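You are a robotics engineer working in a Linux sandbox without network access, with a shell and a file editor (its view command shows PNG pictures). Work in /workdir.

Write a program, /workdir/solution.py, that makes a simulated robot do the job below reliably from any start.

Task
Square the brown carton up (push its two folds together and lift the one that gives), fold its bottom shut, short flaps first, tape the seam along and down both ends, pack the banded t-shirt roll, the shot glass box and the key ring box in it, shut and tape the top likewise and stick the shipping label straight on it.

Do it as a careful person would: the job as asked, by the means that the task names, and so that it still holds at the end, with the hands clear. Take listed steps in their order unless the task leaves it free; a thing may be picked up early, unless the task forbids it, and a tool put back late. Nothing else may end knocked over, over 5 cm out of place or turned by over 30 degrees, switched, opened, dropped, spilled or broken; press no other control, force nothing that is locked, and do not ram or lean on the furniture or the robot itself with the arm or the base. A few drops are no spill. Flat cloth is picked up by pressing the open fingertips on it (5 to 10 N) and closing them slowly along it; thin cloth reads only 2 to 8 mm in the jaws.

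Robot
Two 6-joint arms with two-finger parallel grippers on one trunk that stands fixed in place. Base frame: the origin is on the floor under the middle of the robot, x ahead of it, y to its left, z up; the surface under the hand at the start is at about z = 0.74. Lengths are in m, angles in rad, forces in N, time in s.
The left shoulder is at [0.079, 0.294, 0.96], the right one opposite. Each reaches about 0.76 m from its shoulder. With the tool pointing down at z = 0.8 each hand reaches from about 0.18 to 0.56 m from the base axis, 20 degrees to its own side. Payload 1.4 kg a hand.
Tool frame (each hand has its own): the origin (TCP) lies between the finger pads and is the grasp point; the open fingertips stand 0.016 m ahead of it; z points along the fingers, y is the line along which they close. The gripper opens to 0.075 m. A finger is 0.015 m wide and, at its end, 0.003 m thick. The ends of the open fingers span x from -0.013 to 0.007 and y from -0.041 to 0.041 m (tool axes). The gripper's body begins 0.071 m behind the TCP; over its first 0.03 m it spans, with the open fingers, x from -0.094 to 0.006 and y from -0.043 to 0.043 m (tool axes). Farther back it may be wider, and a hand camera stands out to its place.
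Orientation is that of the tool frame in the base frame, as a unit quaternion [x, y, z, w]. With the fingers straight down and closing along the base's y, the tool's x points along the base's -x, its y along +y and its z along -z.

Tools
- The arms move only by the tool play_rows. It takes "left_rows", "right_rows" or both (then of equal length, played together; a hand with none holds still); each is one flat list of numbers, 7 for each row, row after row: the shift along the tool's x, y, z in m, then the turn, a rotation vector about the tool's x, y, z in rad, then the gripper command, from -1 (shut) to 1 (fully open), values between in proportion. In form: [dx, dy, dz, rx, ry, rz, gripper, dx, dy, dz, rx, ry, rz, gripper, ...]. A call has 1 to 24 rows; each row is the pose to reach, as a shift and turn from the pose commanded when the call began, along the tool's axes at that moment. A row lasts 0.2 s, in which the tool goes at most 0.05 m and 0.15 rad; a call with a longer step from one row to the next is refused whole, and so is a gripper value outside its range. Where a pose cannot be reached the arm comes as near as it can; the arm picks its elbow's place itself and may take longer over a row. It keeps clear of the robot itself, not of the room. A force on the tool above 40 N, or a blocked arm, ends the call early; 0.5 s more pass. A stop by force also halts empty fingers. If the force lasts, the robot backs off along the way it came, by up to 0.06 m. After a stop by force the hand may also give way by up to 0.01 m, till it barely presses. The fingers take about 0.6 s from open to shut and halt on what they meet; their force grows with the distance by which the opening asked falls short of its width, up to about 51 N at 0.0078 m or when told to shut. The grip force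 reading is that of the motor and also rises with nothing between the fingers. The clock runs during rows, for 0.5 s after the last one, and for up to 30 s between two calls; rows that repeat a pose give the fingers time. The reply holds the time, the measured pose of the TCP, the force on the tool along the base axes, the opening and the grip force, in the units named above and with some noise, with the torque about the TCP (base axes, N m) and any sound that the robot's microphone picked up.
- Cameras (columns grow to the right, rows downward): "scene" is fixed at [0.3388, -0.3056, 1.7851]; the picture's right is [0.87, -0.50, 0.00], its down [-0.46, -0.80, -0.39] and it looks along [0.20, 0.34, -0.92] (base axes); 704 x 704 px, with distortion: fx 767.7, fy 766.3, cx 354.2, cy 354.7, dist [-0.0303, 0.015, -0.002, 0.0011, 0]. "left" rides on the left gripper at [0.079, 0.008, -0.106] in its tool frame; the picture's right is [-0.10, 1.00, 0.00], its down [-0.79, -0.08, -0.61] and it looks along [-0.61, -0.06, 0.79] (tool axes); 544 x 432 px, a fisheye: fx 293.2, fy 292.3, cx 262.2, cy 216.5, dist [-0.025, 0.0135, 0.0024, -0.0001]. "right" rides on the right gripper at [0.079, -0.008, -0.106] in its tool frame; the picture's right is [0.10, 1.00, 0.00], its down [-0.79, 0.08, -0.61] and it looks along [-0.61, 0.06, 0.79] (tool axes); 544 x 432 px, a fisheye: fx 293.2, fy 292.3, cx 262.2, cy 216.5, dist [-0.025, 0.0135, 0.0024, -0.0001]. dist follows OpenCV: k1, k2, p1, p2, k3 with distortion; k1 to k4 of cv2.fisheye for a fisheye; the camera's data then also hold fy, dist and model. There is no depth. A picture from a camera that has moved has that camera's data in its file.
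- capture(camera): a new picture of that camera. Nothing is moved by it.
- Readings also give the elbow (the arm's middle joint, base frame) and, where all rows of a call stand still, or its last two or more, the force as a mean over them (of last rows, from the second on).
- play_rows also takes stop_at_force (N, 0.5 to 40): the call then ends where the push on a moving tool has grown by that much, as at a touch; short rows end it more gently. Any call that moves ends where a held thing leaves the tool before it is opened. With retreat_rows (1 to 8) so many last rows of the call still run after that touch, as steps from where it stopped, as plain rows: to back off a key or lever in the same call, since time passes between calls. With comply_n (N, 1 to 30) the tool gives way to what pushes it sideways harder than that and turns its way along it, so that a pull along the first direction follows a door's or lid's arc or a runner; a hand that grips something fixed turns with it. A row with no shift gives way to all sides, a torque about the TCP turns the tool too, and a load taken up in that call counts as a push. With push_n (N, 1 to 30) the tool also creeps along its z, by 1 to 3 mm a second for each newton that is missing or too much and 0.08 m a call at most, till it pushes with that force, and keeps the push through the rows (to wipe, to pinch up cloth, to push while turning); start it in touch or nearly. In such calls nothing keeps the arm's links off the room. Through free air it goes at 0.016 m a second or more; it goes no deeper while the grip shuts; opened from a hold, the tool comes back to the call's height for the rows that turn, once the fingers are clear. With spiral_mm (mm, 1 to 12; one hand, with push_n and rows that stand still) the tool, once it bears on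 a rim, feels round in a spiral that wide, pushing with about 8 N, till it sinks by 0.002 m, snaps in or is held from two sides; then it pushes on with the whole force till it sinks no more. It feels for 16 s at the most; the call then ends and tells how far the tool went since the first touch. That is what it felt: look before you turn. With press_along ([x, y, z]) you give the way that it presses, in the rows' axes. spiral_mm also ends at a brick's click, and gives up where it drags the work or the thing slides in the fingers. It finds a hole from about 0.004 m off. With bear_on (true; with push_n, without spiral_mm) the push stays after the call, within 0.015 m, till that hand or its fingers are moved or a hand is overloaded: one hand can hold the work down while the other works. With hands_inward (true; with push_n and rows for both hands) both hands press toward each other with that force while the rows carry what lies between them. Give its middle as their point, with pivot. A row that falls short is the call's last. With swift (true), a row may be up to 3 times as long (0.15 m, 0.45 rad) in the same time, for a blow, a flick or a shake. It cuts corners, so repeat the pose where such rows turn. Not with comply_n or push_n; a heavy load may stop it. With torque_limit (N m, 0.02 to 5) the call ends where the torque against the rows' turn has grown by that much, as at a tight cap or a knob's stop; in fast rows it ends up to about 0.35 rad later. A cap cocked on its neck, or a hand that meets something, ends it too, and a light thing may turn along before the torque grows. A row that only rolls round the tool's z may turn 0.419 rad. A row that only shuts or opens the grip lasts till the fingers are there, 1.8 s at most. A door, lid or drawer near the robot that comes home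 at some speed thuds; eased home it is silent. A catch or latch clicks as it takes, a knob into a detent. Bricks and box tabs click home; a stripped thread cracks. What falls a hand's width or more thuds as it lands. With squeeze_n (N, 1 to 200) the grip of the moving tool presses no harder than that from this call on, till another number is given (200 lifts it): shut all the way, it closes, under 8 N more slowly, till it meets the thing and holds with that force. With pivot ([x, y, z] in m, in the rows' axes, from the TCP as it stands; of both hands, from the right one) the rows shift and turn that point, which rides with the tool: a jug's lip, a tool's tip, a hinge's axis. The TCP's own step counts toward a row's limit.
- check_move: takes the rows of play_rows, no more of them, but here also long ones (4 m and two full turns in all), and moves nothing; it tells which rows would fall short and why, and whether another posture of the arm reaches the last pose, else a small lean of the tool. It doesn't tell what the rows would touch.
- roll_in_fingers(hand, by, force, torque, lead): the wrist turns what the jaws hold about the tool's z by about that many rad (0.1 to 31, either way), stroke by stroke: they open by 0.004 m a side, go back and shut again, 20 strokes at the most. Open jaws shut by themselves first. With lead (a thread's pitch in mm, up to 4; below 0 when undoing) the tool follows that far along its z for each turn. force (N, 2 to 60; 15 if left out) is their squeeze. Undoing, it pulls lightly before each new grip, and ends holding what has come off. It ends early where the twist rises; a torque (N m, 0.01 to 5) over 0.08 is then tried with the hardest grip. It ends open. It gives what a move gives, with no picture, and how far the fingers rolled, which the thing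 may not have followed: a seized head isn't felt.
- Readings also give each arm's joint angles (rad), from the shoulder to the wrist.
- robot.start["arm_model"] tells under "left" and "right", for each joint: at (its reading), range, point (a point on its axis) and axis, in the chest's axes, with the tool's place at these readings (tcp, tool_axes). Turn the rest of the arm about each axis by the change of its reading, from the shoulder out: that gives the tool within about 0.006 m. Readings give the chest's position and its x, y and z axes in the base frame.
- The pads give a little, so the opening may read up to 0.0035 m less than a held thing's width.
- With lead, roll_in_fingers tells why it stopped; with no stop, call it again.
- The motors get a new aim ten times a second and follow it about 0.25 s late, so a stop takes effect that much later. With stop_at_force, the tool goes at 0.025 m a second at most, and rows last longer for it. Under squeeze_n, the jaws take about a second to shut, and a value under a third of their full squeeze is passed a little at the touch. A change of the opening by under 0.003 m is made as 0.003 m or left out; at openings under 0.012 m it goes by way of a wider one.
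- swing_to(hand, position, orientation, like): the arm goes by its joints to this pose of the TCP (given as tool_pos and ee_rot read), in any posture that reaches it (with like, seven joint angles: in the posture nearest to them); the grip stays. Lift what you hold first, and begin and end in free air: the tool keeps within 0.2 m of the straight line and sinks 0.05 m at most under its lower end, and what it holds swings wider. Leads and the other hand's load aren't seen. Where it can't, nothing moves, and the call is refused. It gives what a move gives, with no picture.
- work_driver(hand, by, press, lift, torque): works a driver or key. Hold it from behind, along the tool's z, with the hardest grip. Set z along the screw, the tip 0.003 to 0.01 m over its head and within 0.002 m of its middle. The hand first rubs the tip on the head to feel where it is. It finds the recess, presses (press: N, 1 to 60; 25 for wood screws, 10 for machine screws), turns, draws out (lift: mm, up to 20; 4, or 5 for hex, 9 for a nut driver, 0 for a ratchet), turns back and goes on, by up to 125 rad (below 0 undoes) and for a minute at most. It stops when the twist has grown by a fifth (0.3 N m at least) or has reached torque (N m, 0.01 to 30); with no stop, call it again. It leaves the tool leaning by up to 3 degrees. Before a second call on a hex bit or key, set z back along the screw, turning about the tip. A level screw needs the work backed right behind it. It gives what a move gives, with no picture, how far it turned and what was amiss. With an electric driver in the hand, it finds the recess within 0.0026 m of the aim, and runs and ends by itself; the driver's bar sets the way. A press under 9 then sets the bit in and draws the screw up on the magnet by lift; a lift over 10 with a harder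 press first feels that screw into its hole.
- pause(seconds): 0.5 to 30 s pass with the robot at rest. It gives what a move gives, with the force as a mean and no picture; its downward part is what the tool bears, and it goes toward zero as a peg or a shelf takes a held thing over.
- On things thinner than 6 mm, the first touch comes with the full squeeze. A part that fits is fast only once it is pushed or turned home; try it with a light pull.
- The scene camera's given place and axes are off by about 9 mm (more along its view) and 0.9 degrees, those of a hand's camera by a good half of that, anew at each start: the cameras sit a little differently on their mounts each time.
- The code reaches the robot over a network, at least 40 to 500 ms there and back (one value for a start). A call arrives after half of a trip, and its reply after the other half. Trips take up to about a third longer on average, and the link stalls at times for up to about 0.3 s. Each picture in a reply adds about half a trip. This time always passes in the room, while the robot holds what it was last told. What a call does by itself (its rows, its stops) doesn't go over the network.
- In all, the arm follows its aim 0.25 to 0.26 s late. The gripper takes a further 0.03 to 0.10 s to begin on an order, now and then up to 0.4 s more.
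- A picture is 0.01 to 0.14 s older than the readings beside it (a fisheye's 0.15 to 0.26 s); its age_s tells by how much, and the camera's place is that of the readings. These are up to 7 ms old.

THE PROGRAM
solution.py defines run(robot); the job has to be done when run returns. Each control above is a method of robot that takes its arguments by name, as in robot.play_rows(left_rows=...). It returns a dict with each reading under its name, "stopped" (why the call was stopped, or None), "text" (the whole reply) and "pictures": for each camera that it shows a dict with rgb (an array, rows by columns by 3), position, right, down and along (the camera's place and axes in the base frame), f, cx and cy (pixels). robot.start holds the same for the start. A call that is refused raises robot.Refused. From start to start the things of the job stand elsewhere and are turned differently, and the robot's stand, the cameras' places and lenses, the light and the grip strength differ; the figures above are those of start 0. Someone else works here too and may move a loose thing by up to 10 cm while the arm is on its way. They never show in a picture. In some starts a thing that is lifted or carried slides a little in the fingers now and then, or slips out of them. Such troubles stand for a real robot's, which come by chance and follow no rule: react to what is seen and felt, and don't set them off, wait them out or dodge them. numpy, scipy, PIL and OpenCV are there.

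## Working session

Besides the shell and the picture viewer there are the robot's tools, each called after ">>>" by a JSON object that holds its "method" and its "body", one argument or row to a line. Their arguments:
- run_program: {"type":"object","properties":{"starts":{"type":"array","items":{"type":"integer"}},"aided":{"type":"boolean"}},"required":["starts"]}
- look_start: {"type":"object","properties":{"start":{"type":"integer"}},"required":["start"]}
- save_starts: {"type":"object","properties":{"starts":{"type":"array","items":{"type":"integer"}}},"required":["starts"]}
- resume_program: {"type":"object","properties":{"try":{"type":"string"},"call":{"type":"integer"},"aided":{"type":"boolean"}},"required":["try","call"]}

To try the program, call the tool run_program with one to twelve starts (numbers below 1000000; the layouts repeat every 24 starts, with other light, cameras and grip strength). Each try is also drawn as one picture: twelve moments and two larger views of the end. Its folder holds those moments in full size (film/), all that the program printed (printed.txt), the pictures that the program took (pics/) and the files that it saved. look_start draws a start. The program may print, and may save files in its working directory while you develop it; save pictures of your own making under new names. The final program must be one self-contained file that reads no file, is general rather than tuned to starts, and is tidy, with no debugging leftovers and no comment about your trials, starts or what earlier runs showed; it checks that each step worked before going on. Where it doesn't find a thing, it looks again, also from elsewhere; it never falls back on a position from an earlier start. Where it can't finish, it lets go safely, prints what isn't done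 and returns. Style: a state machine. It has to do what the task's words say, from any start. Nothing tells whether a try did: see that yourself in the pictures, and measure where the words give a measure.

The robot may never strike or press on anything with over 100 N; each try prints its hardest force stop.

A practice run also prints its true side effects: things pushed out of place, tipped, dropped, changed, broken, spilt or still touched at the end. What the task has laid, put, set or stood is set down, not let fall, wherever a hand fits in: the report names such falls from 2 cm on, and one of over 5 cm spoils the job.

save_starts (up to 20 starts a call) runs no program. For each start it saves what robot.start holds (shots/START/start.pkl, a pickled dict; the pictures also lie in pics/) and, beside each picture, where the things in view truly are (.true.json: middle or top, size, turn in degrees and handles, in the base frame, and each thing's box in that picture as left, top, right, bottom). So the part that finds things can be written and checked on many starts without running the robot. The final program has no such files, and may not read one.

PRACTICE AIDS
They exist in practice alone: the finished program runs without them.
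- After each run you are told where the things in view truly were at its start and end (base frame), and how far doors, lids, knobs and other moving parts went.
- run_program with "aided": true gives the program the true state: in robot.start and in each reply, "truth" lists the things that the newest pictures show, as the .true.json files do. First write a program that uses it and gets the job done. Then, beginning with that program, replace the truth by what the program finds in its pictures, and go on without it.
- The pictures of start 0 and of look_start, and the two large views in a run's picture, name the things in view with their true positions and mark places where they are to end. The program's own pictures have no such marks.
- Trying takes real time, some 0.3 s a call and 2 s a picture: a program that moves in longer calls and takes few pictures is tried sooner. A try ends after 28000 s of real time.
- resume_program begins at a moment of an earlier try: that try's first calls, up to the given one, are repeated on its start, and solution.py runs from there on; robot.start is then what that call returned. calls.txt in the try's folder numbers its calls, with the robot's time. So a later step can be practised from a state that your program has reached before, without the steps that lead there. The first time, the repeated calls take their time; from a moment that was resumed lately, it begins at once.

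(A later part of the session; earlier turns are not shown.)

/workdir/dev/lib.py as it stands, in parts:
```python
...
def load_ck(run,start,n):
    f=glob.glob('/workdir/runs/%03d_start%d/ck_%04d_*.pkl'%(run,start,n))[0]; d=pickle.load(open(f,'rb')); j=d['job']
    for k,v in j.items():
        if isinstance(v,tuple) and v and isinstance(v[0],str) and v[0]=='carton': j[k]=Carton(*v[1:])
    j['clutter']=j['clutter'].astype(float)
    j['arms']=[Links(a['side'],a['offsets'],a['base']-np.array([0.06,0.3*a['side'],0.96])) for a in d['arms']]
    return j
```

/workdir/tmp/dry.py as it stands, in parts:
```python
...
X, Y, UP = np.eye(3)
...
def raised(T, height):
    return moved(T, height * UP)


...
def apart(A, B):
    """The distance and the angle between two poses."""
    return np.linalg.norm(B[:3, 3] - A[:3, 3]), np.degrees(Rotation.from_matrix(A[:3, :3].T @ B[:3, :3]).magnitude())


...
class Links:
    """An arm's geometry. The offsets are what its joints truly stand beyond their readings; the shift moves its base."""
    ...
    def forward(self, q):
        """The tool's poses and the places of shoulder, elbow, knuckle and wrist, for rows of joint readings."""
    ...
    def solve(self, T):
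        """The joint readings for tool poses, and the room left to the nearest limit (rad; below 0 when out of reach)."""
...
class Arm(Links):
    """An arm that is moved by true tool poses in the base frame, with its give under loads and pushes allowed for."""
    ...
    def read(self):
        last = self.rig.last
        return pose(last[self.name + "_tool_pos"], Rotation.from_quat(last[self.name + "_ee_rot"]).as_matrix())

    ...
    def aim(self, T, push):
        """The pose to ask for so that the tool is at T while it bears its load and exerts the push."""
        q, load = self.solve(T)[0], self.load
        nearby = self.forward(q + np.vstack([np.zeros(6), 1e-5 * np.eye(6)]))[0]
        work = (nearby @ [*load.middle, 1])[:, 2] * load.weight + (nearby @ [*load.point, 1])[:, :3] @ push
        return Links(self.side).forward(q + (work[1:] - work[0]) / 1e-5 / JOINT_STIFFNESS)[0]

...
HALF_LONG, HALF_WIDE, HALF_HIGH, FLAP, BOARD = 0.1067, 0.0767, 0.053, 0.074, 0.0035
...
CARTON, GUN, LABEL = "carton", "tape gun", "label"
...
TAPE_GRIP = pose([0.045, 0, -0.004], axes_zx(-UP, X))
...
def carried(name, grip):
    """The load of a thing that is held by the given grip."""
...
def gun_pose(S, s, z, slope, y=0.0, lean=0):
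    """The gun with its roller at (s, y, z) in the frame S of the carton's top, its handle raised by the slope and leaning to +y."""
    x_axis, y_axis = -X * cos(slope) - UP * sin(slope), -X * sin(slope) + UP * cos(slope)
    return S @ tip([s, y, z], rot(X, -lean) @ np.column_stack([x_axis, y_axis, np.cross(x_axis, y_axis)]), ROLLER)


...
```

```bash
cd /workdir; cat src/5_eyes_carton.py; for d in runs/087_*; do grep -B3 -A1 "check shut" $d/log.txt | grep -v ">>" | awk -v d=${d#runs/087_} '/check shut/{print d, prev; print "     ",$0; getline; print "     ",$0} {if(/find_carton/)prev=$0}' | head -6| sed 's/scene find_carton//; s/up 1.00//' | cut -c1-150; done | head -48
```

```text
# ------------------------------------------------------------------------------------------------- seeing the carton

FOLDINGS = ((0, 0, 0, 0), (48, 0, 48, 0), (87, 42, 87, 0), (87, 50, 87, 50), (90, 90, 90, 90))


def boards(carton):
    """The four flaps at the worked end, the four at the other and the four walls, each as a corner and two sides."""
    ends, found = (carton, carton.reversed()), []
    for end, k in itertools.product(ends, range(4)):
        found.append((end.flap(k), 0.105 if k in LONG_FLAPS else 0.073, FLAP))
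    for k in range(4):
        found.append((carton.hinge(k), *((0.105, -0.102) if k in LONG_FLAPS else (0.075, -0.094))))
    return np.array([(T[:3, 3] - half * T[:3, 0], 2 * half * T[:3, 0], height * T[:3, 2]) for T, half, height in found])


def edge_points(shapes):
    """Points along the boards' edges and the steps between them, by board, edge (crease, free edge, both sides) and point."""
    corner, u, v = np.moveaxis(shapes, 1, 0)
    starts, sides = np.stack([corner, corner + v, corner, corner + u], 1), np.stack([u, u, v, v], 1)
    points = starts[:, :, None] + sides[:, :, None] * ((np.arange(8) + 0.5) / 8)[:, None]
    return points, np.broadcast_to(sides[:, :, None] / 8, points.shape)


def first_hit(eye, points, shapes):
    """Where the rays to the points first meet one of the boards, as a share of their length."""
    corner, u, v = np.moveaxis(shapes, 1, 0)
    local = np.linalg.inv(np.stack([u, v, np.cross(u, v)], -1))
    start, rays = np.einsum("bij,bj->bi", local, eye - corner), np.einsum("bij,nj->nbi", local, points - eye)
    share = -start[:, 2] / (rays[..., 2] + 1e-12)
    inside = (np.abs(start[:, :2] + share[..., None] * rays[..., :2] - 0.5) < 0.51).all(-1)
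    return np.where(inside & (share > 0), share, np.inf).min(1)


def seam_taped(view, carton):
    """The share of the seam, as far as it is in sight, that shows amber between the two long flaps."""
    points = apply(carton.frame, grid(np.linspace(-0.098, 0.098, 25), (-0.045, -0.01, 0.01, 0.045), [HALF_HIGH])).reshape(-1, 4, 3)
    brown, shown = view.sample(view.brown, points), view.shows(points).all(1)
    return float(np.mean((brown[:, 1:3].min(1) - brown[:, ::3].max(1) > 0.25)[shown])) if shown.sum() > 8 else 0.0


def card_map(view, carton):
    """For each pixel, how much it looks like card in the open: browner than the table around and not much darker."""
    ring = apply(level(*carton.frame[:2, 3], TABLE, 0), [0.22 * heading(a) for a in range(0, 360, 10)])
    ring = ring[view.shows(ring)] if view.shows(ring).any() else ring
    light, brown = view.tones[..., 0] - np.percentile(view.sample(view.tones, ring)[:, 0], 60), view.brown - np.median(view.sample(view.brown, ring))
    return np.clip(np.minimum((light + 1.3) / 0.3, (brown - 0.1) / 0.25), 0, 1).astype(np.float32)


def misfit(view, carton, card):
    """A cost for the area where the picture has no card though a flap should show, or has it though the floor should."""
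    if not carton.standing:
        return 0.0
    patches = [(carton.flap(k) @ pose([0, -0.002, FLAP / 2], rot(X, 90)), 0.065, 0.03, 1) for k in range(4)]
    patches.append((level(*carton.frame[:2, 3], TABLE + 0.012, yaw_of(carton.frame)), 0.085, 0.055, 0))
    shapes, area = boards(carton), 0.0
    for T, half_length, half_width, wanted in patches:
        points = apply(T, grid(np.linspace(-half_length, half_length, 7), np.linspace(-half_width, half_width, 5), [0]))
        shown = (first_hit(view.eye, points, shapes) > 0.998) & view.shows(points)
        area += max(unit(view.eye - T[:3, 3]) @ T[:3, 2], 0) * 0.011 * np.mean(shown * np.abs(wanted - view.sample(card, points)))
    return 30 * area


class Sketch:
    """The edges that a carton would show in a view, and how the picture changes across each of them."""

    OFFSETS = np.linspace(-0.016, 0.016, 33)

    def __init__(self, view, carton):
        self.view, self.carton, shapes = view, carton, boards(carton)
        points, steps = edge_points(shapes)
        marked, cut, faint = np.zeros((3, *points.shape[:3]), bool)
        marked[:8, 1:], cut[:8, 1] = True, True
        faint[:8, 2:], faint[4:8], faint[:4, 1] = True, carton.standing, np.array(carton.flaps)[:, None] > 89
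        normals, lengthwise = (np.repeat(unit(v), 32, 0) for v in (np.cross(shapes[:, 1], shapes[:, 2]), shapes[:, 2]))
        points, steps = points.reshape(-1, 3), steps.reshape(-1, 3)
        if carton.standing:
            shapes = np.vstack([shapes, [(shapes[6, 0] * [1, 1, 0] + TABLE * UP, shapes[6, 1], shapes[4, 0] + shapes[4, 1] - shapes[6, 0])]])
        rays = unit(points - view.eye)
        across = np.cross(steps, rays) + 1e-9
        free = [np.isinf(first_hit(view.eye, points + side * 0.004 * unit(across), shapes)) for side in (1, -1)]
        in_front = (1 - first_hit(view.eye, points, shapes)) * np.linalg.norm(points - view.eye, axis=1) < 0.003
        self.used = used = np.flatnonzero(in_front & (marked.ravel() | free[0] | free[1]) & view.shows(points))
        self.rim, self.cut = (free[0] != free[1])[used], (cut.ravel() & ((lengthwise * rays).sum(1) < -0.5))[used]
        self.needed = self.rim | ~faint.ravel()[used]
        self.across, self.steps = unit(across[used]) * np.where(free[0][used], 1, -1)[:, None], steps[used]
        thickness = (self.rim & ~self.cut) * BOARD / 2 * np.abs((self.across * normals[used]).sum(1))
        self.points, lengths = points[used] + self.across * thickness[:, None], np.linalg.norm(across[used], axis=1)
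        # Edges that fall on the same line in the picture share its worth.
        gaps = (rays[used] - rays[used, None]) * np.linalg.norm(self.points - view.eye, axis=1)[:, None, None]
        aside = (gaps * self.across[:, None]).sum(-1)
        lengthways = np.sqrt(np.maximum((gaps ** 2).sum(-1) - aside ** 2, 0))
        overlap = np.clip((lengths + lengths[:, None]) / 2 - lengthways, 0, np.minimum(lengths, lengths[:, None]))
        self.lengths = lengths ** 2 / (overlap * np.clip(2 - np.abs(aside) / 0.003, 0, 1) * (self.across @ self.across.T) ** 2).sum(1)

    def strengths(self, offsets):
        """For each point and offset across its edge, how clear an edge shows there, from 0 to 1. The outline parts brown
        from grey, a cut edge shows its dark flutes, and any other edge is a step in brightness."""
        def tones_at(shift):
            points = self.points[:, None] + (offsets + shift)[:, None] * self.across[:, None]
            return np.moveaxis(self.view.sample(self.view.tones, points + np.linspace(-0.4, 0.4, 6)[:, None, None, None] * self.steps[:, None]).mean(0), -1, 0)

        (light_in, red_in, yellow_in), (light_out, red_out, yellow_out) = tones_at(-0.0015), tones_at(0.0015)
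        fall, step = yellow_in - yellow_out + (red_in - red_out) / 2, np.abs(light_in - light_out)
        beside = np.array([tones_at(-0.0035)[0], tones_at(0.0035)[0]])
        flutes = 0.75 * beside.min(0) + 0.25 * beside.max(0) - tones_at(0)[0]
        strength = np.maximum(np.where(self.rim[:, None], fall / 0.22, step / 0.2), 0)
        strength = np.where(self.cut[:, None], np.maximum(0.4 * strength, flutes / 0.12), strength)
        return strength ** 2 / (1 + strength ** 2)

    def support(self):
        """The length of the edges that the picture bears out, less a cost for those that should show and do not, and the
        share of these that do."""
        needed = self.lengths * self.needed
        if needed.sum() < 0.3:
            return -1.0, 0.0
        clear = self.strengths(np.array([-0.0015, 0, 0.0015])).max(1)
        return np.where(self.needed, clear - 0.4, np.maximum(clear - 0.4, 0)) @ self.lengths, clear @ needed / needed.sum()

    def placed_best(self, reach, turn):
        """The carton shifted and turned, within the limits, to where its outline best parts brown from grey."""
        F, rim = self.carton.frame, np.flatnonzero(self.rim)[::2]
        shifts = np.arange(-reach, reach + 0.001, 0.01)
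        spots, brown = grid(F[0, 3] + shifts, F[1, 3] + shifts, np.arange(-turn, turn + 1, 6)), self.view.brown
        inner, outer = (self.view.sample(brown, placed(self.points[rim] + side * self.across[rim] - F[:3, 3] * [1, 1, 0], spots)) for side in (-0.008, 0.008))
        x, y, yaw = spots[np.argmax(np.clip(inner - outer, -0.2, 0.6) @ self.lengths[rim] - 0.1 * np.linalg.norm(spots[:, :2] - F[:2, 3], axis=1))]
        return self.carton.at(pose([x, y, F[2, 3]], rot(UP, yaw) @ F[:3, :3]))

    def fitted(self, blur):
        """The carton changed a little, so that its edges fall on those in the picture that are within about `blur`."""
        carton, F = self.carton, self.carton.frame
        spread = np.array([0.02, 0.02, 10, 0.5 if carton.shear > 85 else 10, *[5 if carton.standing and min(carton.flaps) < 90 else 0.3] * 4])

        def changed(dx, dy, turn, shear, *flaps):
            spot = F[0, 3] + dx, F[1, 3] + dy, yaw_of(F) + turn
            frame = level(*spot[:2], F[2, 3], spot[2]) if carton.standing else lying(*spot, carton.shear + shear).frame
            return Carton(frame, min(carton.shear + shear, FLAT_SHEAR + 1), tuple(np.clip(np.add(carton.flaps, flaps), -30, 91).tolist()), carton.under)

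        shapes = [edge_points(boards(changed(*change)))[0].reshape(-1, 3)[self.used] for change in np.vstack([np.zeros(8), -0.02 * np.diag(spread)])]
        slopes = np.column_stack([((shapes[0] - shape) * self.across).sum(1) / 0.02 for shape in shapes[1:]])
        strengths, change = self.strengths(self.OFFSETS) ** 2, np.zeros(8)
        for width in np.geomspace(blur, 0.0012, 12):
            pull = strengths * np.exp(-0.5 * ((self.OFFSETS - (slopes @ change)[:, None]) / width) ** 2)
            weights = self.lengths * pull.sum(1) / (pull.sum(1) + 0.4) / 0.02 / width ** 2
            targets = pull @ self.OFFSETS / (pull.sum(1) + 1e-9)
            change = np.linalg.solve(slopes.T * weights @ slopes + 3 * np.eye(8), slopes.T @ (weights * targets))
        return changed(*change * spread)


def match_carton(view, guess, reach, turn):
    """Fits a carton to a view. Returns how well it matches, the share of its edges that show, and the carton."""
    sketch = Sketch(view, guess)
    if sketch.lengths[sketch.rim].sum() < 0.25:
        return -1.0, 0.0, guess
    carton = Sketch(view, sketch.placed_best(reach, turn)).fitted(0.007)
    card = card_map(view, carton)

    def worth(k, angle):
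        folded = carton.folded(k, angle)
        return Sketch(view, folded).support()[0] - misfit(view, folded, card) + 0.03 * np.exp(-((angle - guess.flaps[k]) / 20) ** 2)

    for blur in (0.004, 0.002):
        if min(guess.flaps) > 75 and seam_taped(view, carton) > 0.5:
            carton = replace(carton, flaps=(90.0,) * 4)
        elif carton.standing:
            for k in LONG_FLAPS + SHORT_FLAPS:
                over = max(carton.flaps[i] for i in LONG_FLAPS) * (k in SHORT_FLAPS)
                angles = [84 + over / 15] if over > 20 else [carton.flaps[k], *range(-9, 91, 3)]
                carton = carton.folded(k, max(angles, key=lambda angle: worth(k, angle)))
        carton = Sketch(view, carton).fitted(blur)
    score, share = Sketch(view, carton).support()
    return score - misfit(view, carton, card), share, carton


def find_carton(view, guess):
    """The carton: about as it is guessed to be, else farther off, else in any other way that it may have come to rest."""
    x, y, yaw = *guess.frame[:2, 3], yaw_of(guess.frame)
    ends = [c.at(level(x, y, TABLE + (HALF_HIGH if min(c.under) > 75 else 0.125), yaw)) for c in (guess, guess.reversed())
            if min(c.under) > 75 or max(c.under) < 20]
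    on_side = [lying(x, y, yaw, shear) for shear in (FLAT_SHEAR, 73, 60, 46, 32, 17, 2, -13) if max(guess.flaps + guess.under) < 20]
    likely, matches = [guess] if guess.standing else on_side, []
    refolded = [replace(guess, flaps=flaps) for flaps in FOLDINGS if guess.standing]
    for shapes, reach, turn, enough in ((likely, 0.04, 18, 0.7), (likely, 0.15, 42, 0.68), (refolded, 0.15, 42, 0.58), (ends + on_side, 0.15, 90, 0.58)):
        matches += [match_carton(view, shape, reach, turn) for shape in shapes]
        _, share, carton = max(matches, key=lambda match: match[0])
        if share > enough:
            return carton
    return None


start1   #239  c [0.425 0.015 0.865] yaw 23.5  shear 0 flaps [87. 38. 85. 35.] | off [-1.6 -0.1 -1.3] -0.0 shear 0 flaps [ 2.  2. -0. -0.] (1.3s)
        check shut #246 c [0.428 0.014 0.866] yaw 24.4  shear 0 flaps [90. 90. 90. 88.] 
        #250  c [0.426 0.013 0.865] yaw 24.4  shear -0 flaps [90. 81. 90. 90.] | off [-1.3 -0.9 -1.3] -0.0 shear -1 flaps [  0. -10.   0.   1.] (8.8s)
start1   #279  c [0.427 0.009 0.865] yaw 26.0  shear 1 flaps [87. 55. 87. 50.] | off [-2.3 -0.6 -1. ] -0.1 shear 0 flaps [-0.  3.  0. -1.] (1.2s)
        check shut #284 c [0.431 0.007 0.866] yaw 26.1  shear 0 flaps [90. 90. 90. 90.] 
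        #288  c [0.428 0.006 0.865] yaw 25.9  shear 1 flaps [89. 81. 89.  3.] | off [-2.2 -1.2 -1.3] -0.2 shear 0 flaps [ -1. -10.  -1. -87.] (10.1s)
start10   #230  c [0.433 0.012 0.865] yaw 19.2  shear 1 flaps [87. 36. 82. 27.] | off [-1.6 -0.7 -1.1] -0.4 shear 0 flaps [-2.  1. -3.  0.] (1.3s)
        check shut #236 c [0.437 0.008 0.866] yaw 20.6  shear 1 flaps [90. 90. 90. 86.] 
        #240  c [0.433 0.008 0.865] yaw 20.9  shear 4 flaps [90. 89. 90. 89.] | off [-4.  -0.8 -1.3] 0.0 shear 2 flaps [-0. -1. -0. -2.] (8.5s)
start10   #418  c [0.428 0.016 0.793] yaw 25.1  shear -1 flaps [87. 43. 83. 32.] | off [-2.6 -1.   1. ] 0.2 shear -0 flaps [-2.  1. -3.  1.] (2.4s)
        check shut #423 c [0.431 0.017 0.792] yaw 24.9  shear -1 flaps [90. 90. 90. 85.] 
        #427  c [0.426 0.015 0.793] yaw 25.2  shear 3 flaps [90. 89. 90. 89.] | off [-5.1 -1.8  0.8] 0.3 shear 3 flaps [ 0. -1.  0. -1.] (9.4s)
start11   #234  c [0.427 0.014 0.865] yaw 23.5  shear 0 flaps [87. 37. 85. 35.] | off [-0.9 -1.2 -1.2] -0.0 shear -0 flaps [ 2.  1. -0.  1.] (1.2s)
        check shut #241 c [0.431 0.01  0.866] yaw 24.5  shear 0 flaps [90. 90. 90. 88.] 
        #245  c [0.428 0.01  0.865] yaw 24.5  shear 2 flaps [90. 88. 90. 89.] | off [-2.3 -1.1 -1.3] 0.0 shear 2 flaps [-0. -2. -0. -1.] (9.0s)
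start11   #281  c [0.429 0.011 0.865] yaw 24.5  shear 0 flaps [90. 88. 90. 87.] | off [-1.4 -1.  -1. ] -0.1 shear -0 flaps [ 0. -2.  0. -4.] (1.3s)
        check shut #287 c [0.44  0.003 0.866] yaw 25.9  shear 0 flaps [90. 90. 90. 90.] 
        #291  None (13.3s)
start12   #257  c [0.423 0.018 0.865] yaw 24.0  shear 0 flaps [88. 38. 88. 37.] | off [-1.7  1.8 -1.3] 0.0 shear 0 flaps [2. 1. 2. 2.] (1.1s)
        check shut #264 c [0.425 0.015 0.866] yaw 24.9  shear 1 flaps [90. 90. 90. 88.] 
        #268  c [0.423 0.017 0.865] yaw 24.6  shear 1 flaps [90. 86. 90. 89.] | off [-1.7  2.4 -1.3] -0.0 shear -0 flaps [ 0. -4.  0. -1.] (1.0s)
start12   #444  c [0.423 0.015 0.793] yaw 23.7  shear -1 flaps [88. 44. 88. 31.] | off [-2.3  2.3  0.5] -0.2 shear 0 flaps [2. 2. 1. 1.] (2.8s)
        check shut #450 c [0.425 0.013 0.792] yaw 23.9  shear -1 flaps [90. 90. 90. 88.] 
        #454  c [0.423 0.015 0.793] yaw 23.7  shear -0 flaps [90. 87. 90. 89.] | off [-2.3  2.   0.9] -0.2 shear 0 flaps [ 0. -4.  0. -1.] (1.2s)
start13   #235  c [0.431 0.014 0.865] yaw 22.3  shear 1 flaps [86. 38. 83. 32.] | off [-1.  -1.3 -1.1] 0.1 shear 0 flaps [ 1.  2. -2. -0.] (1.4s)
        check shut #241 c [0.434 0.012 0.866] yaw 23.6  shear 1 flaps [90. 90. 90. 88.] 
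        #245  None (11.2s)
start13   #259  c [0.432 0.012 0.865] yaw 23.8  shear 1 flaps [87. 55. 86. 51.] | off [-1.6 -1.1 -1. ] 0.0 shear 1 flaps [-0.  0. -2. -1.] (1.2s)
        check shut #264 c [0.437 0.008 0.866] yaw 24.1  shear 1 flaps [90. 90. 90. 90.] 
        #268  None (10.8s)
start17   #215  c [0.427 0.017 0.865] yaw 22.7  shear 0 flaps [87. 32. 87. 34.] | off [-1.8  1.  -1.3] -0.3 shear 0 flaps [2. 1. 1. 1.] (1.2s)
        check shut #222 c [0.432 0.012 0.866] yaw 24.5  shear 1 flaps [90. 90. 90. 89.] 
        #226  c [0.429 0.013 0.865] yaw 24.4  shear 1 flaps [90. 87. 90. 83.] | off [-2.1  1.5 -1.3] -0.3 shear -0 flaps [-0. -3. -0. -8.] (0.9s)
start2   #258  c [0.424 0.015 0.865] yaw 23.9  shear 0 flaps [87. 42. 86. 38.] | off [-1.8 -0.3 -1.2] -0.0 shear 0 flaps [1. 1. 0. 1.] (1.4s)
        check shut #264 c [0.427 0.013 0.866] yaw 24.4  shear 0 flaps [90. 90. 90. 89.] 
        #268  c [0.423 0.012 0.865] yaw 24.5  shear 4 flaps [90. 90. 90. 89.] | off [-4.1 -0.7 -1.2] 0.1 shear 3 flaps [-0. -0. -0. -1.] (8.9s)
start2   #298  c [0.425 0.006 0.865] yaw 25.5  shear 0 flaps [87. 54. 87. 54.] | off [-2.3 -0.7 -1. ] -0.2 shear -0 flaps [-0.  2.  0.  3.] (1.1s)
        check shut #303 c [0.43  0.    0.866] yaw 26.2  shear 0 flaps [90. 90. 90. 90.] 
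        #307  c [0.426 0.003 0.865] yaw 26.1  shear 2 flaps [90. 89. 90. 89.] | off [-2.7 -0.1 -1.2] 0.1 shear 2 flaps [-0. -2. -0. -1.] (10.5s)
start22   #224  c [0.432 0.017 0.865] yaw 19.8  shear 0 flaps [87. 37. 85. 27.] | off [-1.6 -1.1 -1.3] 0.5 shear 0 flaps [2. 1. 0. 0.] (1.4s)
        check shut #231 c [0.435 0.016 0.866] yaw 20.9  shear 1 flaps [90. 90. 90. 88.] 
        #235  c [0.43  0.014 0.865] yaw 21.6  shear 4 flaps [90. 90. 90. 87.] | off [-4.5 -1.7 -1.3] 0.5 shear 3 flaps [-0.  0. -0. -3.] (1.1s)
start22   #429  c [0.427 0.018 0.793] yaw 24.0  shear -1 flaps [88. 43. 86. 30.] | off [-3.  -0.9  0.5] 0.3 shear -0 flaps [ 2.  2. -1.  0.] (1.4s)
        check shut #435 c [0.43  0.019 0.792] yaw 23.6  shear -1 flaps [90. 90. 90. 89.] 
        #439  c [0.426 0.018 0.793] yaw 24.1  shear 2 flaps [90. 87. 90. 89.] | off [-4.2 -1.2  1. ] 0.5 shear 2 flaps [ 0. -3.  0. -1.] (1.3s)
start24   #243  c [0.426 0.02  0.865] yaw 23.5  shear 1 flaps [88. 38. 85. 36.] | off [-1.4  0.8 -1.3] 0.2 shear 1 flaps [ 2.  2. -1.  0.] (1.3s)
        check shut #250 c [0.43  0.015 0.866] yaw 24.1  shear 0 flaps [90. 90. 90. 89.] 
        #254  c [0.427 0.014 0.865] yaw 24.5  shear 0 flaps [90. 88. 90. 90.] | off [-2.7 -0.3 -1.3] 0.5 shear 0 flaps [ 0. -3.  0. -0.] (2.2s)
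```

```bash
cd /workdir; for x in "1 24[4-6]\|25[7-9]\|26[0-4]" "2 26[2-4]\|27[5-9]\|28[0-2]" "17 22[0-2]\|23[3-9]\|24[0-9]" "24 24[8-9]\|250\|26[2-9]"; do set -- $x; echo "-- $1"; grep "^#\($2\) " runs/087_start$1/moves.txt | cut -c1-150; done; ls runs/087_start1/film; sed -n 255,264p runs/087_start1/calls.txt | cut -c1-200
```

```text
-- 1
#244 shut_long 1866 l 13 at [357  19 946] F [-1  2  4] q [ 0.87 -0.    0.    2.11  0.2   1.66 -0.44] gap 0.0
#244 shut_long 1866 r 13 at [465   5 969] F [ 0 -1  1] q [ 0.53  0.45  0.    1.44  0.56  1.01 -0.64] gap 0.0697
#245 shut_long 1866 l 12 at [358  17 930] F [ 0 -2  7] q [ 0.87  0.03  0.    2.15  0.13  1.66 -0.44] gap 0.0
#245 shut_long 1866 r 12 at [458  17 933] F [-4 -2  6] q [ 0.57  0.47  0.    1.55  0.42  1.04 -0.61] gap 0.0694
#257 tape 1900 l 19 at [ 342   94 1151] F [ 2  0 -3] q [ 0.27 -0.56  0.    2.31 -0.24  0.72  0.1 ] gap 0.0219
#259 tape 1902 l 5 at [ 294   11 1138] F [ 3  0 -2] q [ 0.75 -0.57  0.    2.37 -0.28  1.18 -0.05] gap 0.0219
#260 tape 1903 l 7 at [ 295   11 1113] F [0 1 2] q [ 0.75 -0.57  0.    2.48 -0.41  1.19 -0.04] gap 0.0219
#261 tape 1907 l 10 at [ 247  -43 1018] F [ 0  0 -2] q [ 1.08 -0.35  0.    2.69 -0.78  1.51 -0.04] gap 0.0219
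#264 tape None l 1 at [ 248  -43 1016] F [ 0  0 -3] q [ 1.08 -0.35  0.    2.69 -0.78  1.52 -0.04] gap 0.0219
-- 2
#262 shut_long 1863 r 2 at [472  -8 984] F [4 1 1] q [ 0.47  0.57  0.    1.21  0.82  0.96 -0.78] gap 0.0695
#263 shut_long 1866 l 24 at [354  20 933] F [-2  1  8] q [ 0.88  0.02  0.    2.15  0.13  1.69 -0.43] gap 0.0
#263 shut_long 1866 r 24 at [457  17 933] F [ 1 -1 10] q [ 0.54  0.58  0.    1.39  0.61  1.02 -0.72] gap 0.0695
#275 tape 1900 l 18 at [ 337   93 1152] F [ 1  1 -6] q [ 0.29 -0.58  0.    2.31 -0.22  0.74  0.09] gap 0.0219
#277 tape 1902 l 5 at [ 289    9 1139] F [1 0 0] q [ 0.8  -0.59  0.    2.38 -0.3   1.24 -0.06] gap 0.0219
#278 tape 1903 l 7 at [ 290    8 1116] F [0 0 2] q [ 0.8  -0.58  0.    2.48 -0.43  1.24 -0.05] gap 0.0219
#279 tape 1907 l 10 at [ 243  -46 1020] F [ 0  0 -3] q [ 1.13 -0.34  0.    2.68 -0.79  1.57 -0.05] gap 0.0219
#282 tape None l 1 at [ 242  -44 1015] F [ 0  0 -4] q [ 1.12 -0.34  0.    2.69 -0.77  1.57 -0.05] gap 0.0219
-- 17
#220 shut_long 1866 l 13 at [358  24 952] F [0 2 5] q [ 0.86 -0.03  0.    2.12  0.2   1.64 -0.52] gap 0.0
#220 shut_long 1866 r 13 at [468   3 972] F [-1 -3  1] q [ 0.49  0.52  0.    1.34  0.68  0.96 -0.7 ] gap 0.0696
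#221 shut_long 1866 l 13 at [360  20 933] F [0 0 8] q [ 0.87  0.01  0.    2.16  0.12  1.65 -0.52] gap 0.0
#221 shut_long 1866 r 13 at [460  19 932] F [4 0 7] q [ 0.53  0.54  0.    1.46  0.52  0.99 -0.66] gap 0.0696
#233 tape 1900 l 20 at [ 342   95 1154] F [ 0  1 -3] q [ 0.27 -0.57  0.    2.31 -0.25  0.7   0.04] gap 0.0218
#235 tape 1902 l 5 at [ 297   11 1140] F [ 0  1 -2] q [ 0.75 -0.57  0.    2.37 -0.3   1.18 -0.1 ] gap 0.0218
#236 tape 1903 l 7 at [ 297   12 1116] F [-1  0  2] q [ 0.76 -0.57  0.    2.48 -0.42  1.19 -0.1 ] gap 0.0218
#237 tape 1907 l 10 at [ 249  -46 1021] F [ 0  0 -2] q [ 1.1  -0.34  0.    2.68 -0.79  1.52 -0.1 ] gap 0.0218
#240 tape None l 1 at [ 248  -45 1018] F [ 0  0 -3] q [ 1.1  -0.34  0.    2.68 -0.78  1.52 -0.1 ] gap 0.0218
#241 tape None l 3 at [ 247  -25 1042] F [ 0 -2 -6] q [ 1.06 -0.5   0.    2.65 -0.58  1.49 -0.11] gap 0.0218
#242 tape None r 5 at [464  27 944] F [2 2 5] q [ 0.54  0.53  0.    1.45  0.49  0.97 -0.64] gap 0.0696
#243 tape None r 5 at [464  27 944] F [-1  0  3] q [ 0.54  0.53  0.    1.45  0.49  0.97 -0.64] gap 0.0696
#244 tape None r 5 at [456  -6 984] F [7 4 1] q [ 0.48  0.44  0.    1.42  0.66  0.94 -0.7 ] gap 0.0696
#245 tape None r 13 at [ 299 -300 1002] F [0 0 0] q [-0.   -0.23  0.    1.93  1.15  1.55 -0.04] gap 0.0696
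#246 tape None l 23 at [625 273 926] F [-12  -1  19] q [ 0.14  0.82  0.    0.93  1.01  1.59 -1.82] gap 0.0216
#247 tape None l 4 at [650 275 912] F [-7 -2 27] q [ 0.13  0.84  0.    0.98  0.84  1.62 -1.83] gap 0.0218
#248 tape None l 2 at [655 273 929] F [-2  0  4] q [ 0.14  0.81  0.    0.98  0.83  1.61 -1.81] gap 0.0218
-- 24
#248 shut_long 1866 l 13 at [359  27 945] F [0 1 6] q [ 0.81  0.03  0.    2.1   0.24  1.61 -0.53] gap 0.0
#248 shut_long 1866 r 13 at [465   8 970] F [-1 -2  1] q [ 0.51  0.52  0.    1.34  0.68  0.98 -0.67] gap 0.0697
#249 shut_long 1866 l 12 at [360  24 934] F [-1  2  9] q [ 0.82  0.06  0.    2.12  0.2   1.62 -0.53] gap 0.0
#249 shut_long 1866 r 12 at [458  22 933] F [ 0 -1  7] q [ 0.55  0.55  0.    1.45  0.53  1.02 -0.64] gap 0.0697
#263 tape 1902 l 5 at [ 296    8 1136] F [-1  2 -6] q [ 0.73 -0.48  0.    2.24 -0.07  1.16 -0.14] gap 0.0218
#264 tape 1903 l 7 at [ 297    7 1117] F [-1  0  1] q [ 0.73 -0.48  0.    2.34 -0.19  1.16 -0.14] gap 0.0218
#265 tape 1907 l 10 at [ 250  -50 1061] F [ 0  1 -2] q [ 1.04 -0.35  0.    2.56 -0.6   1.48 -0.1 ] gap 0.0218
#267 tape 1910 l 8 at [ 275  -40 1060] F [-6  0 -6] q [ 0.92 -0.33  0.    2.54 -0.61  1.34 -0.11] gap 0.0218
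#269 tape 1913 l 6 at [ 276  -41 1091] F [-4 -2 -7] q [ 0.92 -0.37  0.    2.44 -0.46  1.35 -0.11] gap 0.0218
00_0s.png
01_232s.png
02_401s.png
03_541s.png
04_661s.png
05_724s.png
06_821s.png
07_923s.png
08_990s.png
09_1041s.png
10_1110s.png
11_1177s.png
255 557.9 s play_rows
256 559.2 s play_rows
257 563.7 s play_rows
258 563.9 s capture
259 565.7 s play_rows
260 567.8 s play_rows
261 570.9 s play_rows
262 571.8 s swing_to
263 572.7 s swing_to
264 573.6 s play_rows
```

```bash
cd /workdir; cat > tmp/b.py <<'E'
exec(open('/workdir/dev/lib.py').read())
for st in (1,2,17,24,27,4,6,10,11,12,13,22):
    n=min(int(f.split('ck_')[1][:4]) for f in glob.glob(f'runs/087_start{st}/ck_*_tape.pkl'))
    j=load_ck(87,st,n); arm=j['arms'][0]; arm.load=carried(GUN,TAPE_GRIP); S=raised(j['carton'].frame,HALF_HIGH); grip=raised(TAPE_GRIP,0.004)
    out=[]
    for place,lean,push in (((-0.075,0.035,94,0.052),0,0),((-0.141,0,94,0.012),5,0),((-0.141,-0.04,94,0),5,0),((-0.115,-0.04,94,0),5,4),((-0.115,0.0,94,0),5,2.5),((-0.06,0.0125,98,0),0,-5.5j)):
        T=gun_pose(S,*place,lean=lean)@grip
        p=S[:3,0]*np.real(push)+UP*np.imag(push)
        A=Arm.aim(arm,T,p); R=Links(1.0).forward(arm.solve(T)[0])[0]
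        d,a=apart(A,R); out.append('%4.1f %4.1f'%(1000*d,a))
    print(st,np.degrees(arm.offsets).round(1),' | '.join(out))
E
python3 tmp/b.py; grep -h "blocked" runs/08[2-7]*/log.txt | grep TROUBLE | cut -c1-60,120-200
```

```text
1 [ 0.   0.6 -0.4  3.8 -0.7 -1.3] 36.2  7.1 | 40.4  7.7 | 39.8  7.6 | 50.4 11.8 | 45.8  9.8 | 21.1  4.9
2 [ 0.2  0.5 -0.1  4.3 -1.  -0.7] 36.8  7.1 | 40.4  7.7 | 39.8  7.6 | 49.5 11.4 | 45.4  9.6 | 20.9  4.8
17 [ 0.1  0.7 -0.2  4.  -0.1  2.2] 36.4  7.1 | 40.4  7.7 | 39.8  7.6 | 50.6 11.8 | 46.0  9.8 | 21.2  4.9
24 [ 0.3  0.4 -0.3  0.   0.3  1.6] 35.6  7.0 | 40.2  7.6 | 39.7  7.6 | 52.0 12.2 | 46.7 10.1 | 21.4  5.1
27 [-0.1  0.4 -0.2 -0.2 -0.6 -0. ] 38.1  7.3 | 41.1  7.7 | 40.5  7.7 | 50.0 11.3 | 45.9  9.5 | 20.9  4.7
4 [ 0.1  0.7 -0.2 -0.7  0.3 -2.3] 34.6  6.9 | 39.8  7.6 | 39.3  7.6 | 52.4 12.5 | 46.6 10.3 | 21.3  5.2
6 [-0.2  0.7 -0.1 -0.9 -1.1 -0.6] 35.6  7.0 | 40.1  7.6 | 39.6  7.6 | 52.0 12.2 | 46.6 10.1 | 21.4  5.1
10 [-0.3  0.7  0.1  0.1 -0.8 -2.3] 33.3  6.7 | 39.1  7.5 | 38.6  7.5 | 53.6 13.0 | 47.1 10.6 | 21.6  5.3
11 [-0.2  0.6  0.1 -2.5 -0.7 -0.3] 35.6  7.0 | 40.2  7.6 | 39.7  7.6 | 52.6 12.3 | 47.0 10.2 | 21.5  5.1
12 [ 0.1  0.7  0.2 -1.5 -0.3  2.4] 35.7  7.0 | 40.2  7.6 | 39.6  7.6 | 51.8 12.1 | 46.6 10.0 | 21.4  5.0
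13 [ 0.2  0.4 -0.1 -1.1  0.3  1.1] 36.1  7.1 | 40.5  7.7 | 40.0  7.6 | 52.4 12.2 | 47.0 10.1 | 21.5  5.1
22 [ 0.1  0.5 -0.3 -3.9  0.8  0.4] 32.1  6.6 | 38.2  7.4 | 37.9  7.4 | 54.7 13.5 | 47.3 10.9 | 21.6  5.5
** TROUBLE tape #338 stopped in row 1 (left hand): the arm wpe:1668', 'move:403', 'go:497']
** TROUBLE tape #262 stopped in row 10 (left hand): the arm ape:1890', 'move:403', 'go:493']
** TROUBLE tape #263 stopped in row 10 (left hand): the arm ape:1907', 'move:403', 'go:493']
** TROUBLE tape #239 stopped in row 10 (left hand): the arm ape:1907', 'move:403', 'go:493']
** TROUBLE tape #281 stopped in row 10 (left hand): the arm ape:1907', 'move:403', 'go:493']
** TROUBLE tape #326 stopped in row 1 (left hand): the arm wpe:1919', 'move:403', 'go:493']
** TROUBLE tape #365 stopped in row 10 (left hand): the arm ape:1907', 'move:403', 'go:493']
** TROUBLE tape #433 stopped in row 10 (left hand): the arm ape:1907', 'move:403', 'go:493']
```

```bash
cd /workdir; cat > tmp/b.py <<'E'
exec(open('/workdir/dev/lib.py').read())
for run,st in [(87,s) for s in (1,2,17,24,27,4,6,10,11,12,13,22)]+[(86,s) for s in (7,0,3,5,8,9)]:
    n=min(int(f.split('ck_')[1][:4]) for f in glob.glob(f'runs/0{run}_start{st}/ck_*_tape.pkl'))
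    j=load_ck(run,st,n); arm=j['arms'][0]; arm.load=carried(GUN,TAPE_GRIP); S=raised(j['carton'].frame,HALF_HIGH); grip=raised(TAPE_GRIP,0.004)
    out=[]
    for place,lean,push in (((-0.075,0.035,94,0.052),0,0),((-0.141,0,94,0.012),5,0),((-0.141,-0.04,94,0),5,0),((-0.115,-0.04,94,0),5,4),((-0.115,0.0,94,0),5,2.5),((-0.06,0.0125,98,0),0,-5.5j)):
        T=gun_pose(S,*place,lean=lean)@grip
        p=S[:3,0]*np.real(push)+UP*np.imag(push)
        A=Arm.aim(arm,T,p)
        d,a=apart(A,T); out.append('%4.1f %4.1f'%(1000*d,a))
    print('%2d'%st,'%5.1f'%np.degrees(arm.offsets[3]),' | '.join(out))
E
python3 tmp/b.py
```

```text
 1   3.8 56.8 10.7 | 61.9 11.7 | 61.4 11.7 | 66.1 14.8 | 63.9 13.2 | 15.6  3.3
 2   4.3 59.4 11.7 | 63.7 12.4 | 63.1 12.4 | 66.4 15.5 | 65.0 14.0 | 15.9  2.8
17   4.0 58.9 12.6 | 63.9 12.5 | 63.3 12.5 | 67.9 16.8 | 65.9 15.0 | 16.5  0.7
24   0.0 34.3  7.9 | 39.0  8.0 | 38.7  8.0 | 52.0 13.3 | 46.1 11.0 | 22.1  4.1
27  -0.2 36.9  7.4 | 39.9  7.8 | 39.6  7.8 | 49.5 11.6 | 45.1  9.7 | 21.7  4.7
 4  -0.7 30.5  6.0 | 35.6  7.4 | 35.3  7.4 | 49.3 11.0 | 43.2  9.0 | 25.2  7.1
 6  -0.9 30.2  6.5 | 34.8  7.3 | 34.5  7.3 | 49.2 12.0 | 42.9  9.8 | 26.1  5.9
10   0.1 34.4  6.7 | 40.3  8.2 | 39.8  8.2 | 53.1 12.7 | 47.2 10.5 | 21.6  6.5
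11  -2.5 25.5  5.1 | 29.7  5.8 | 29.7  5.8 | 47.2 11.0 | 39.8  8.6 | 32.3  7.0
12  -1.5 30.8  7.7 | 35.3  7.7 | 35.1  7.6 | 49.5 13.3 | 43.3 11.0 | 25.6  4.5
13  -1.1 32.6  6.8 | 36.9  7.1 | 36.6  7.1 | 50.9 12.3 | 44.7 10.1 | 24.6  5.1
22  -3.9 19.0  3.2 | 23.4  3.9 | 23.9  3.9 | 48.2 10.5 | 38.2  7.7 | 41.3  8.9
 7   3.6 57.1 12.8 | 62.1 12.5 | 61.5 12.4 | 66.0 16.9 | 64.1 15.1 | 16.6  1.5
 0   0.0 34.8  7.6 | 39.4  8.0 | 39.1  7.9 | 52.6 13.1 | 46.7 10.9 | 22.0  4.4
 3  -0.5 34.8  7.1 | 39.1  7.7 | 38.6  7.7 | 50.3 12.1 | 45.2 10.1 | 22.2  5.0
 5   2.4 49.2  9.6 | 54.4 10.3 | 53.9 10.3 | 61.0 14.2 | 57.8 12.3 | 14.3  3.0
 8  -3.0 23.4  5.7 | 27.9  5.9 | 28.0  5.8 | 48.1 11.3 | 39.7  8.9 | 34.7  7.0
 9   0.1 36.8  7.1 | 41.7  8.2 | 41.1  8.2 | 52.8 11.7 | 47.7  9.8 | 21.1  5.8
```

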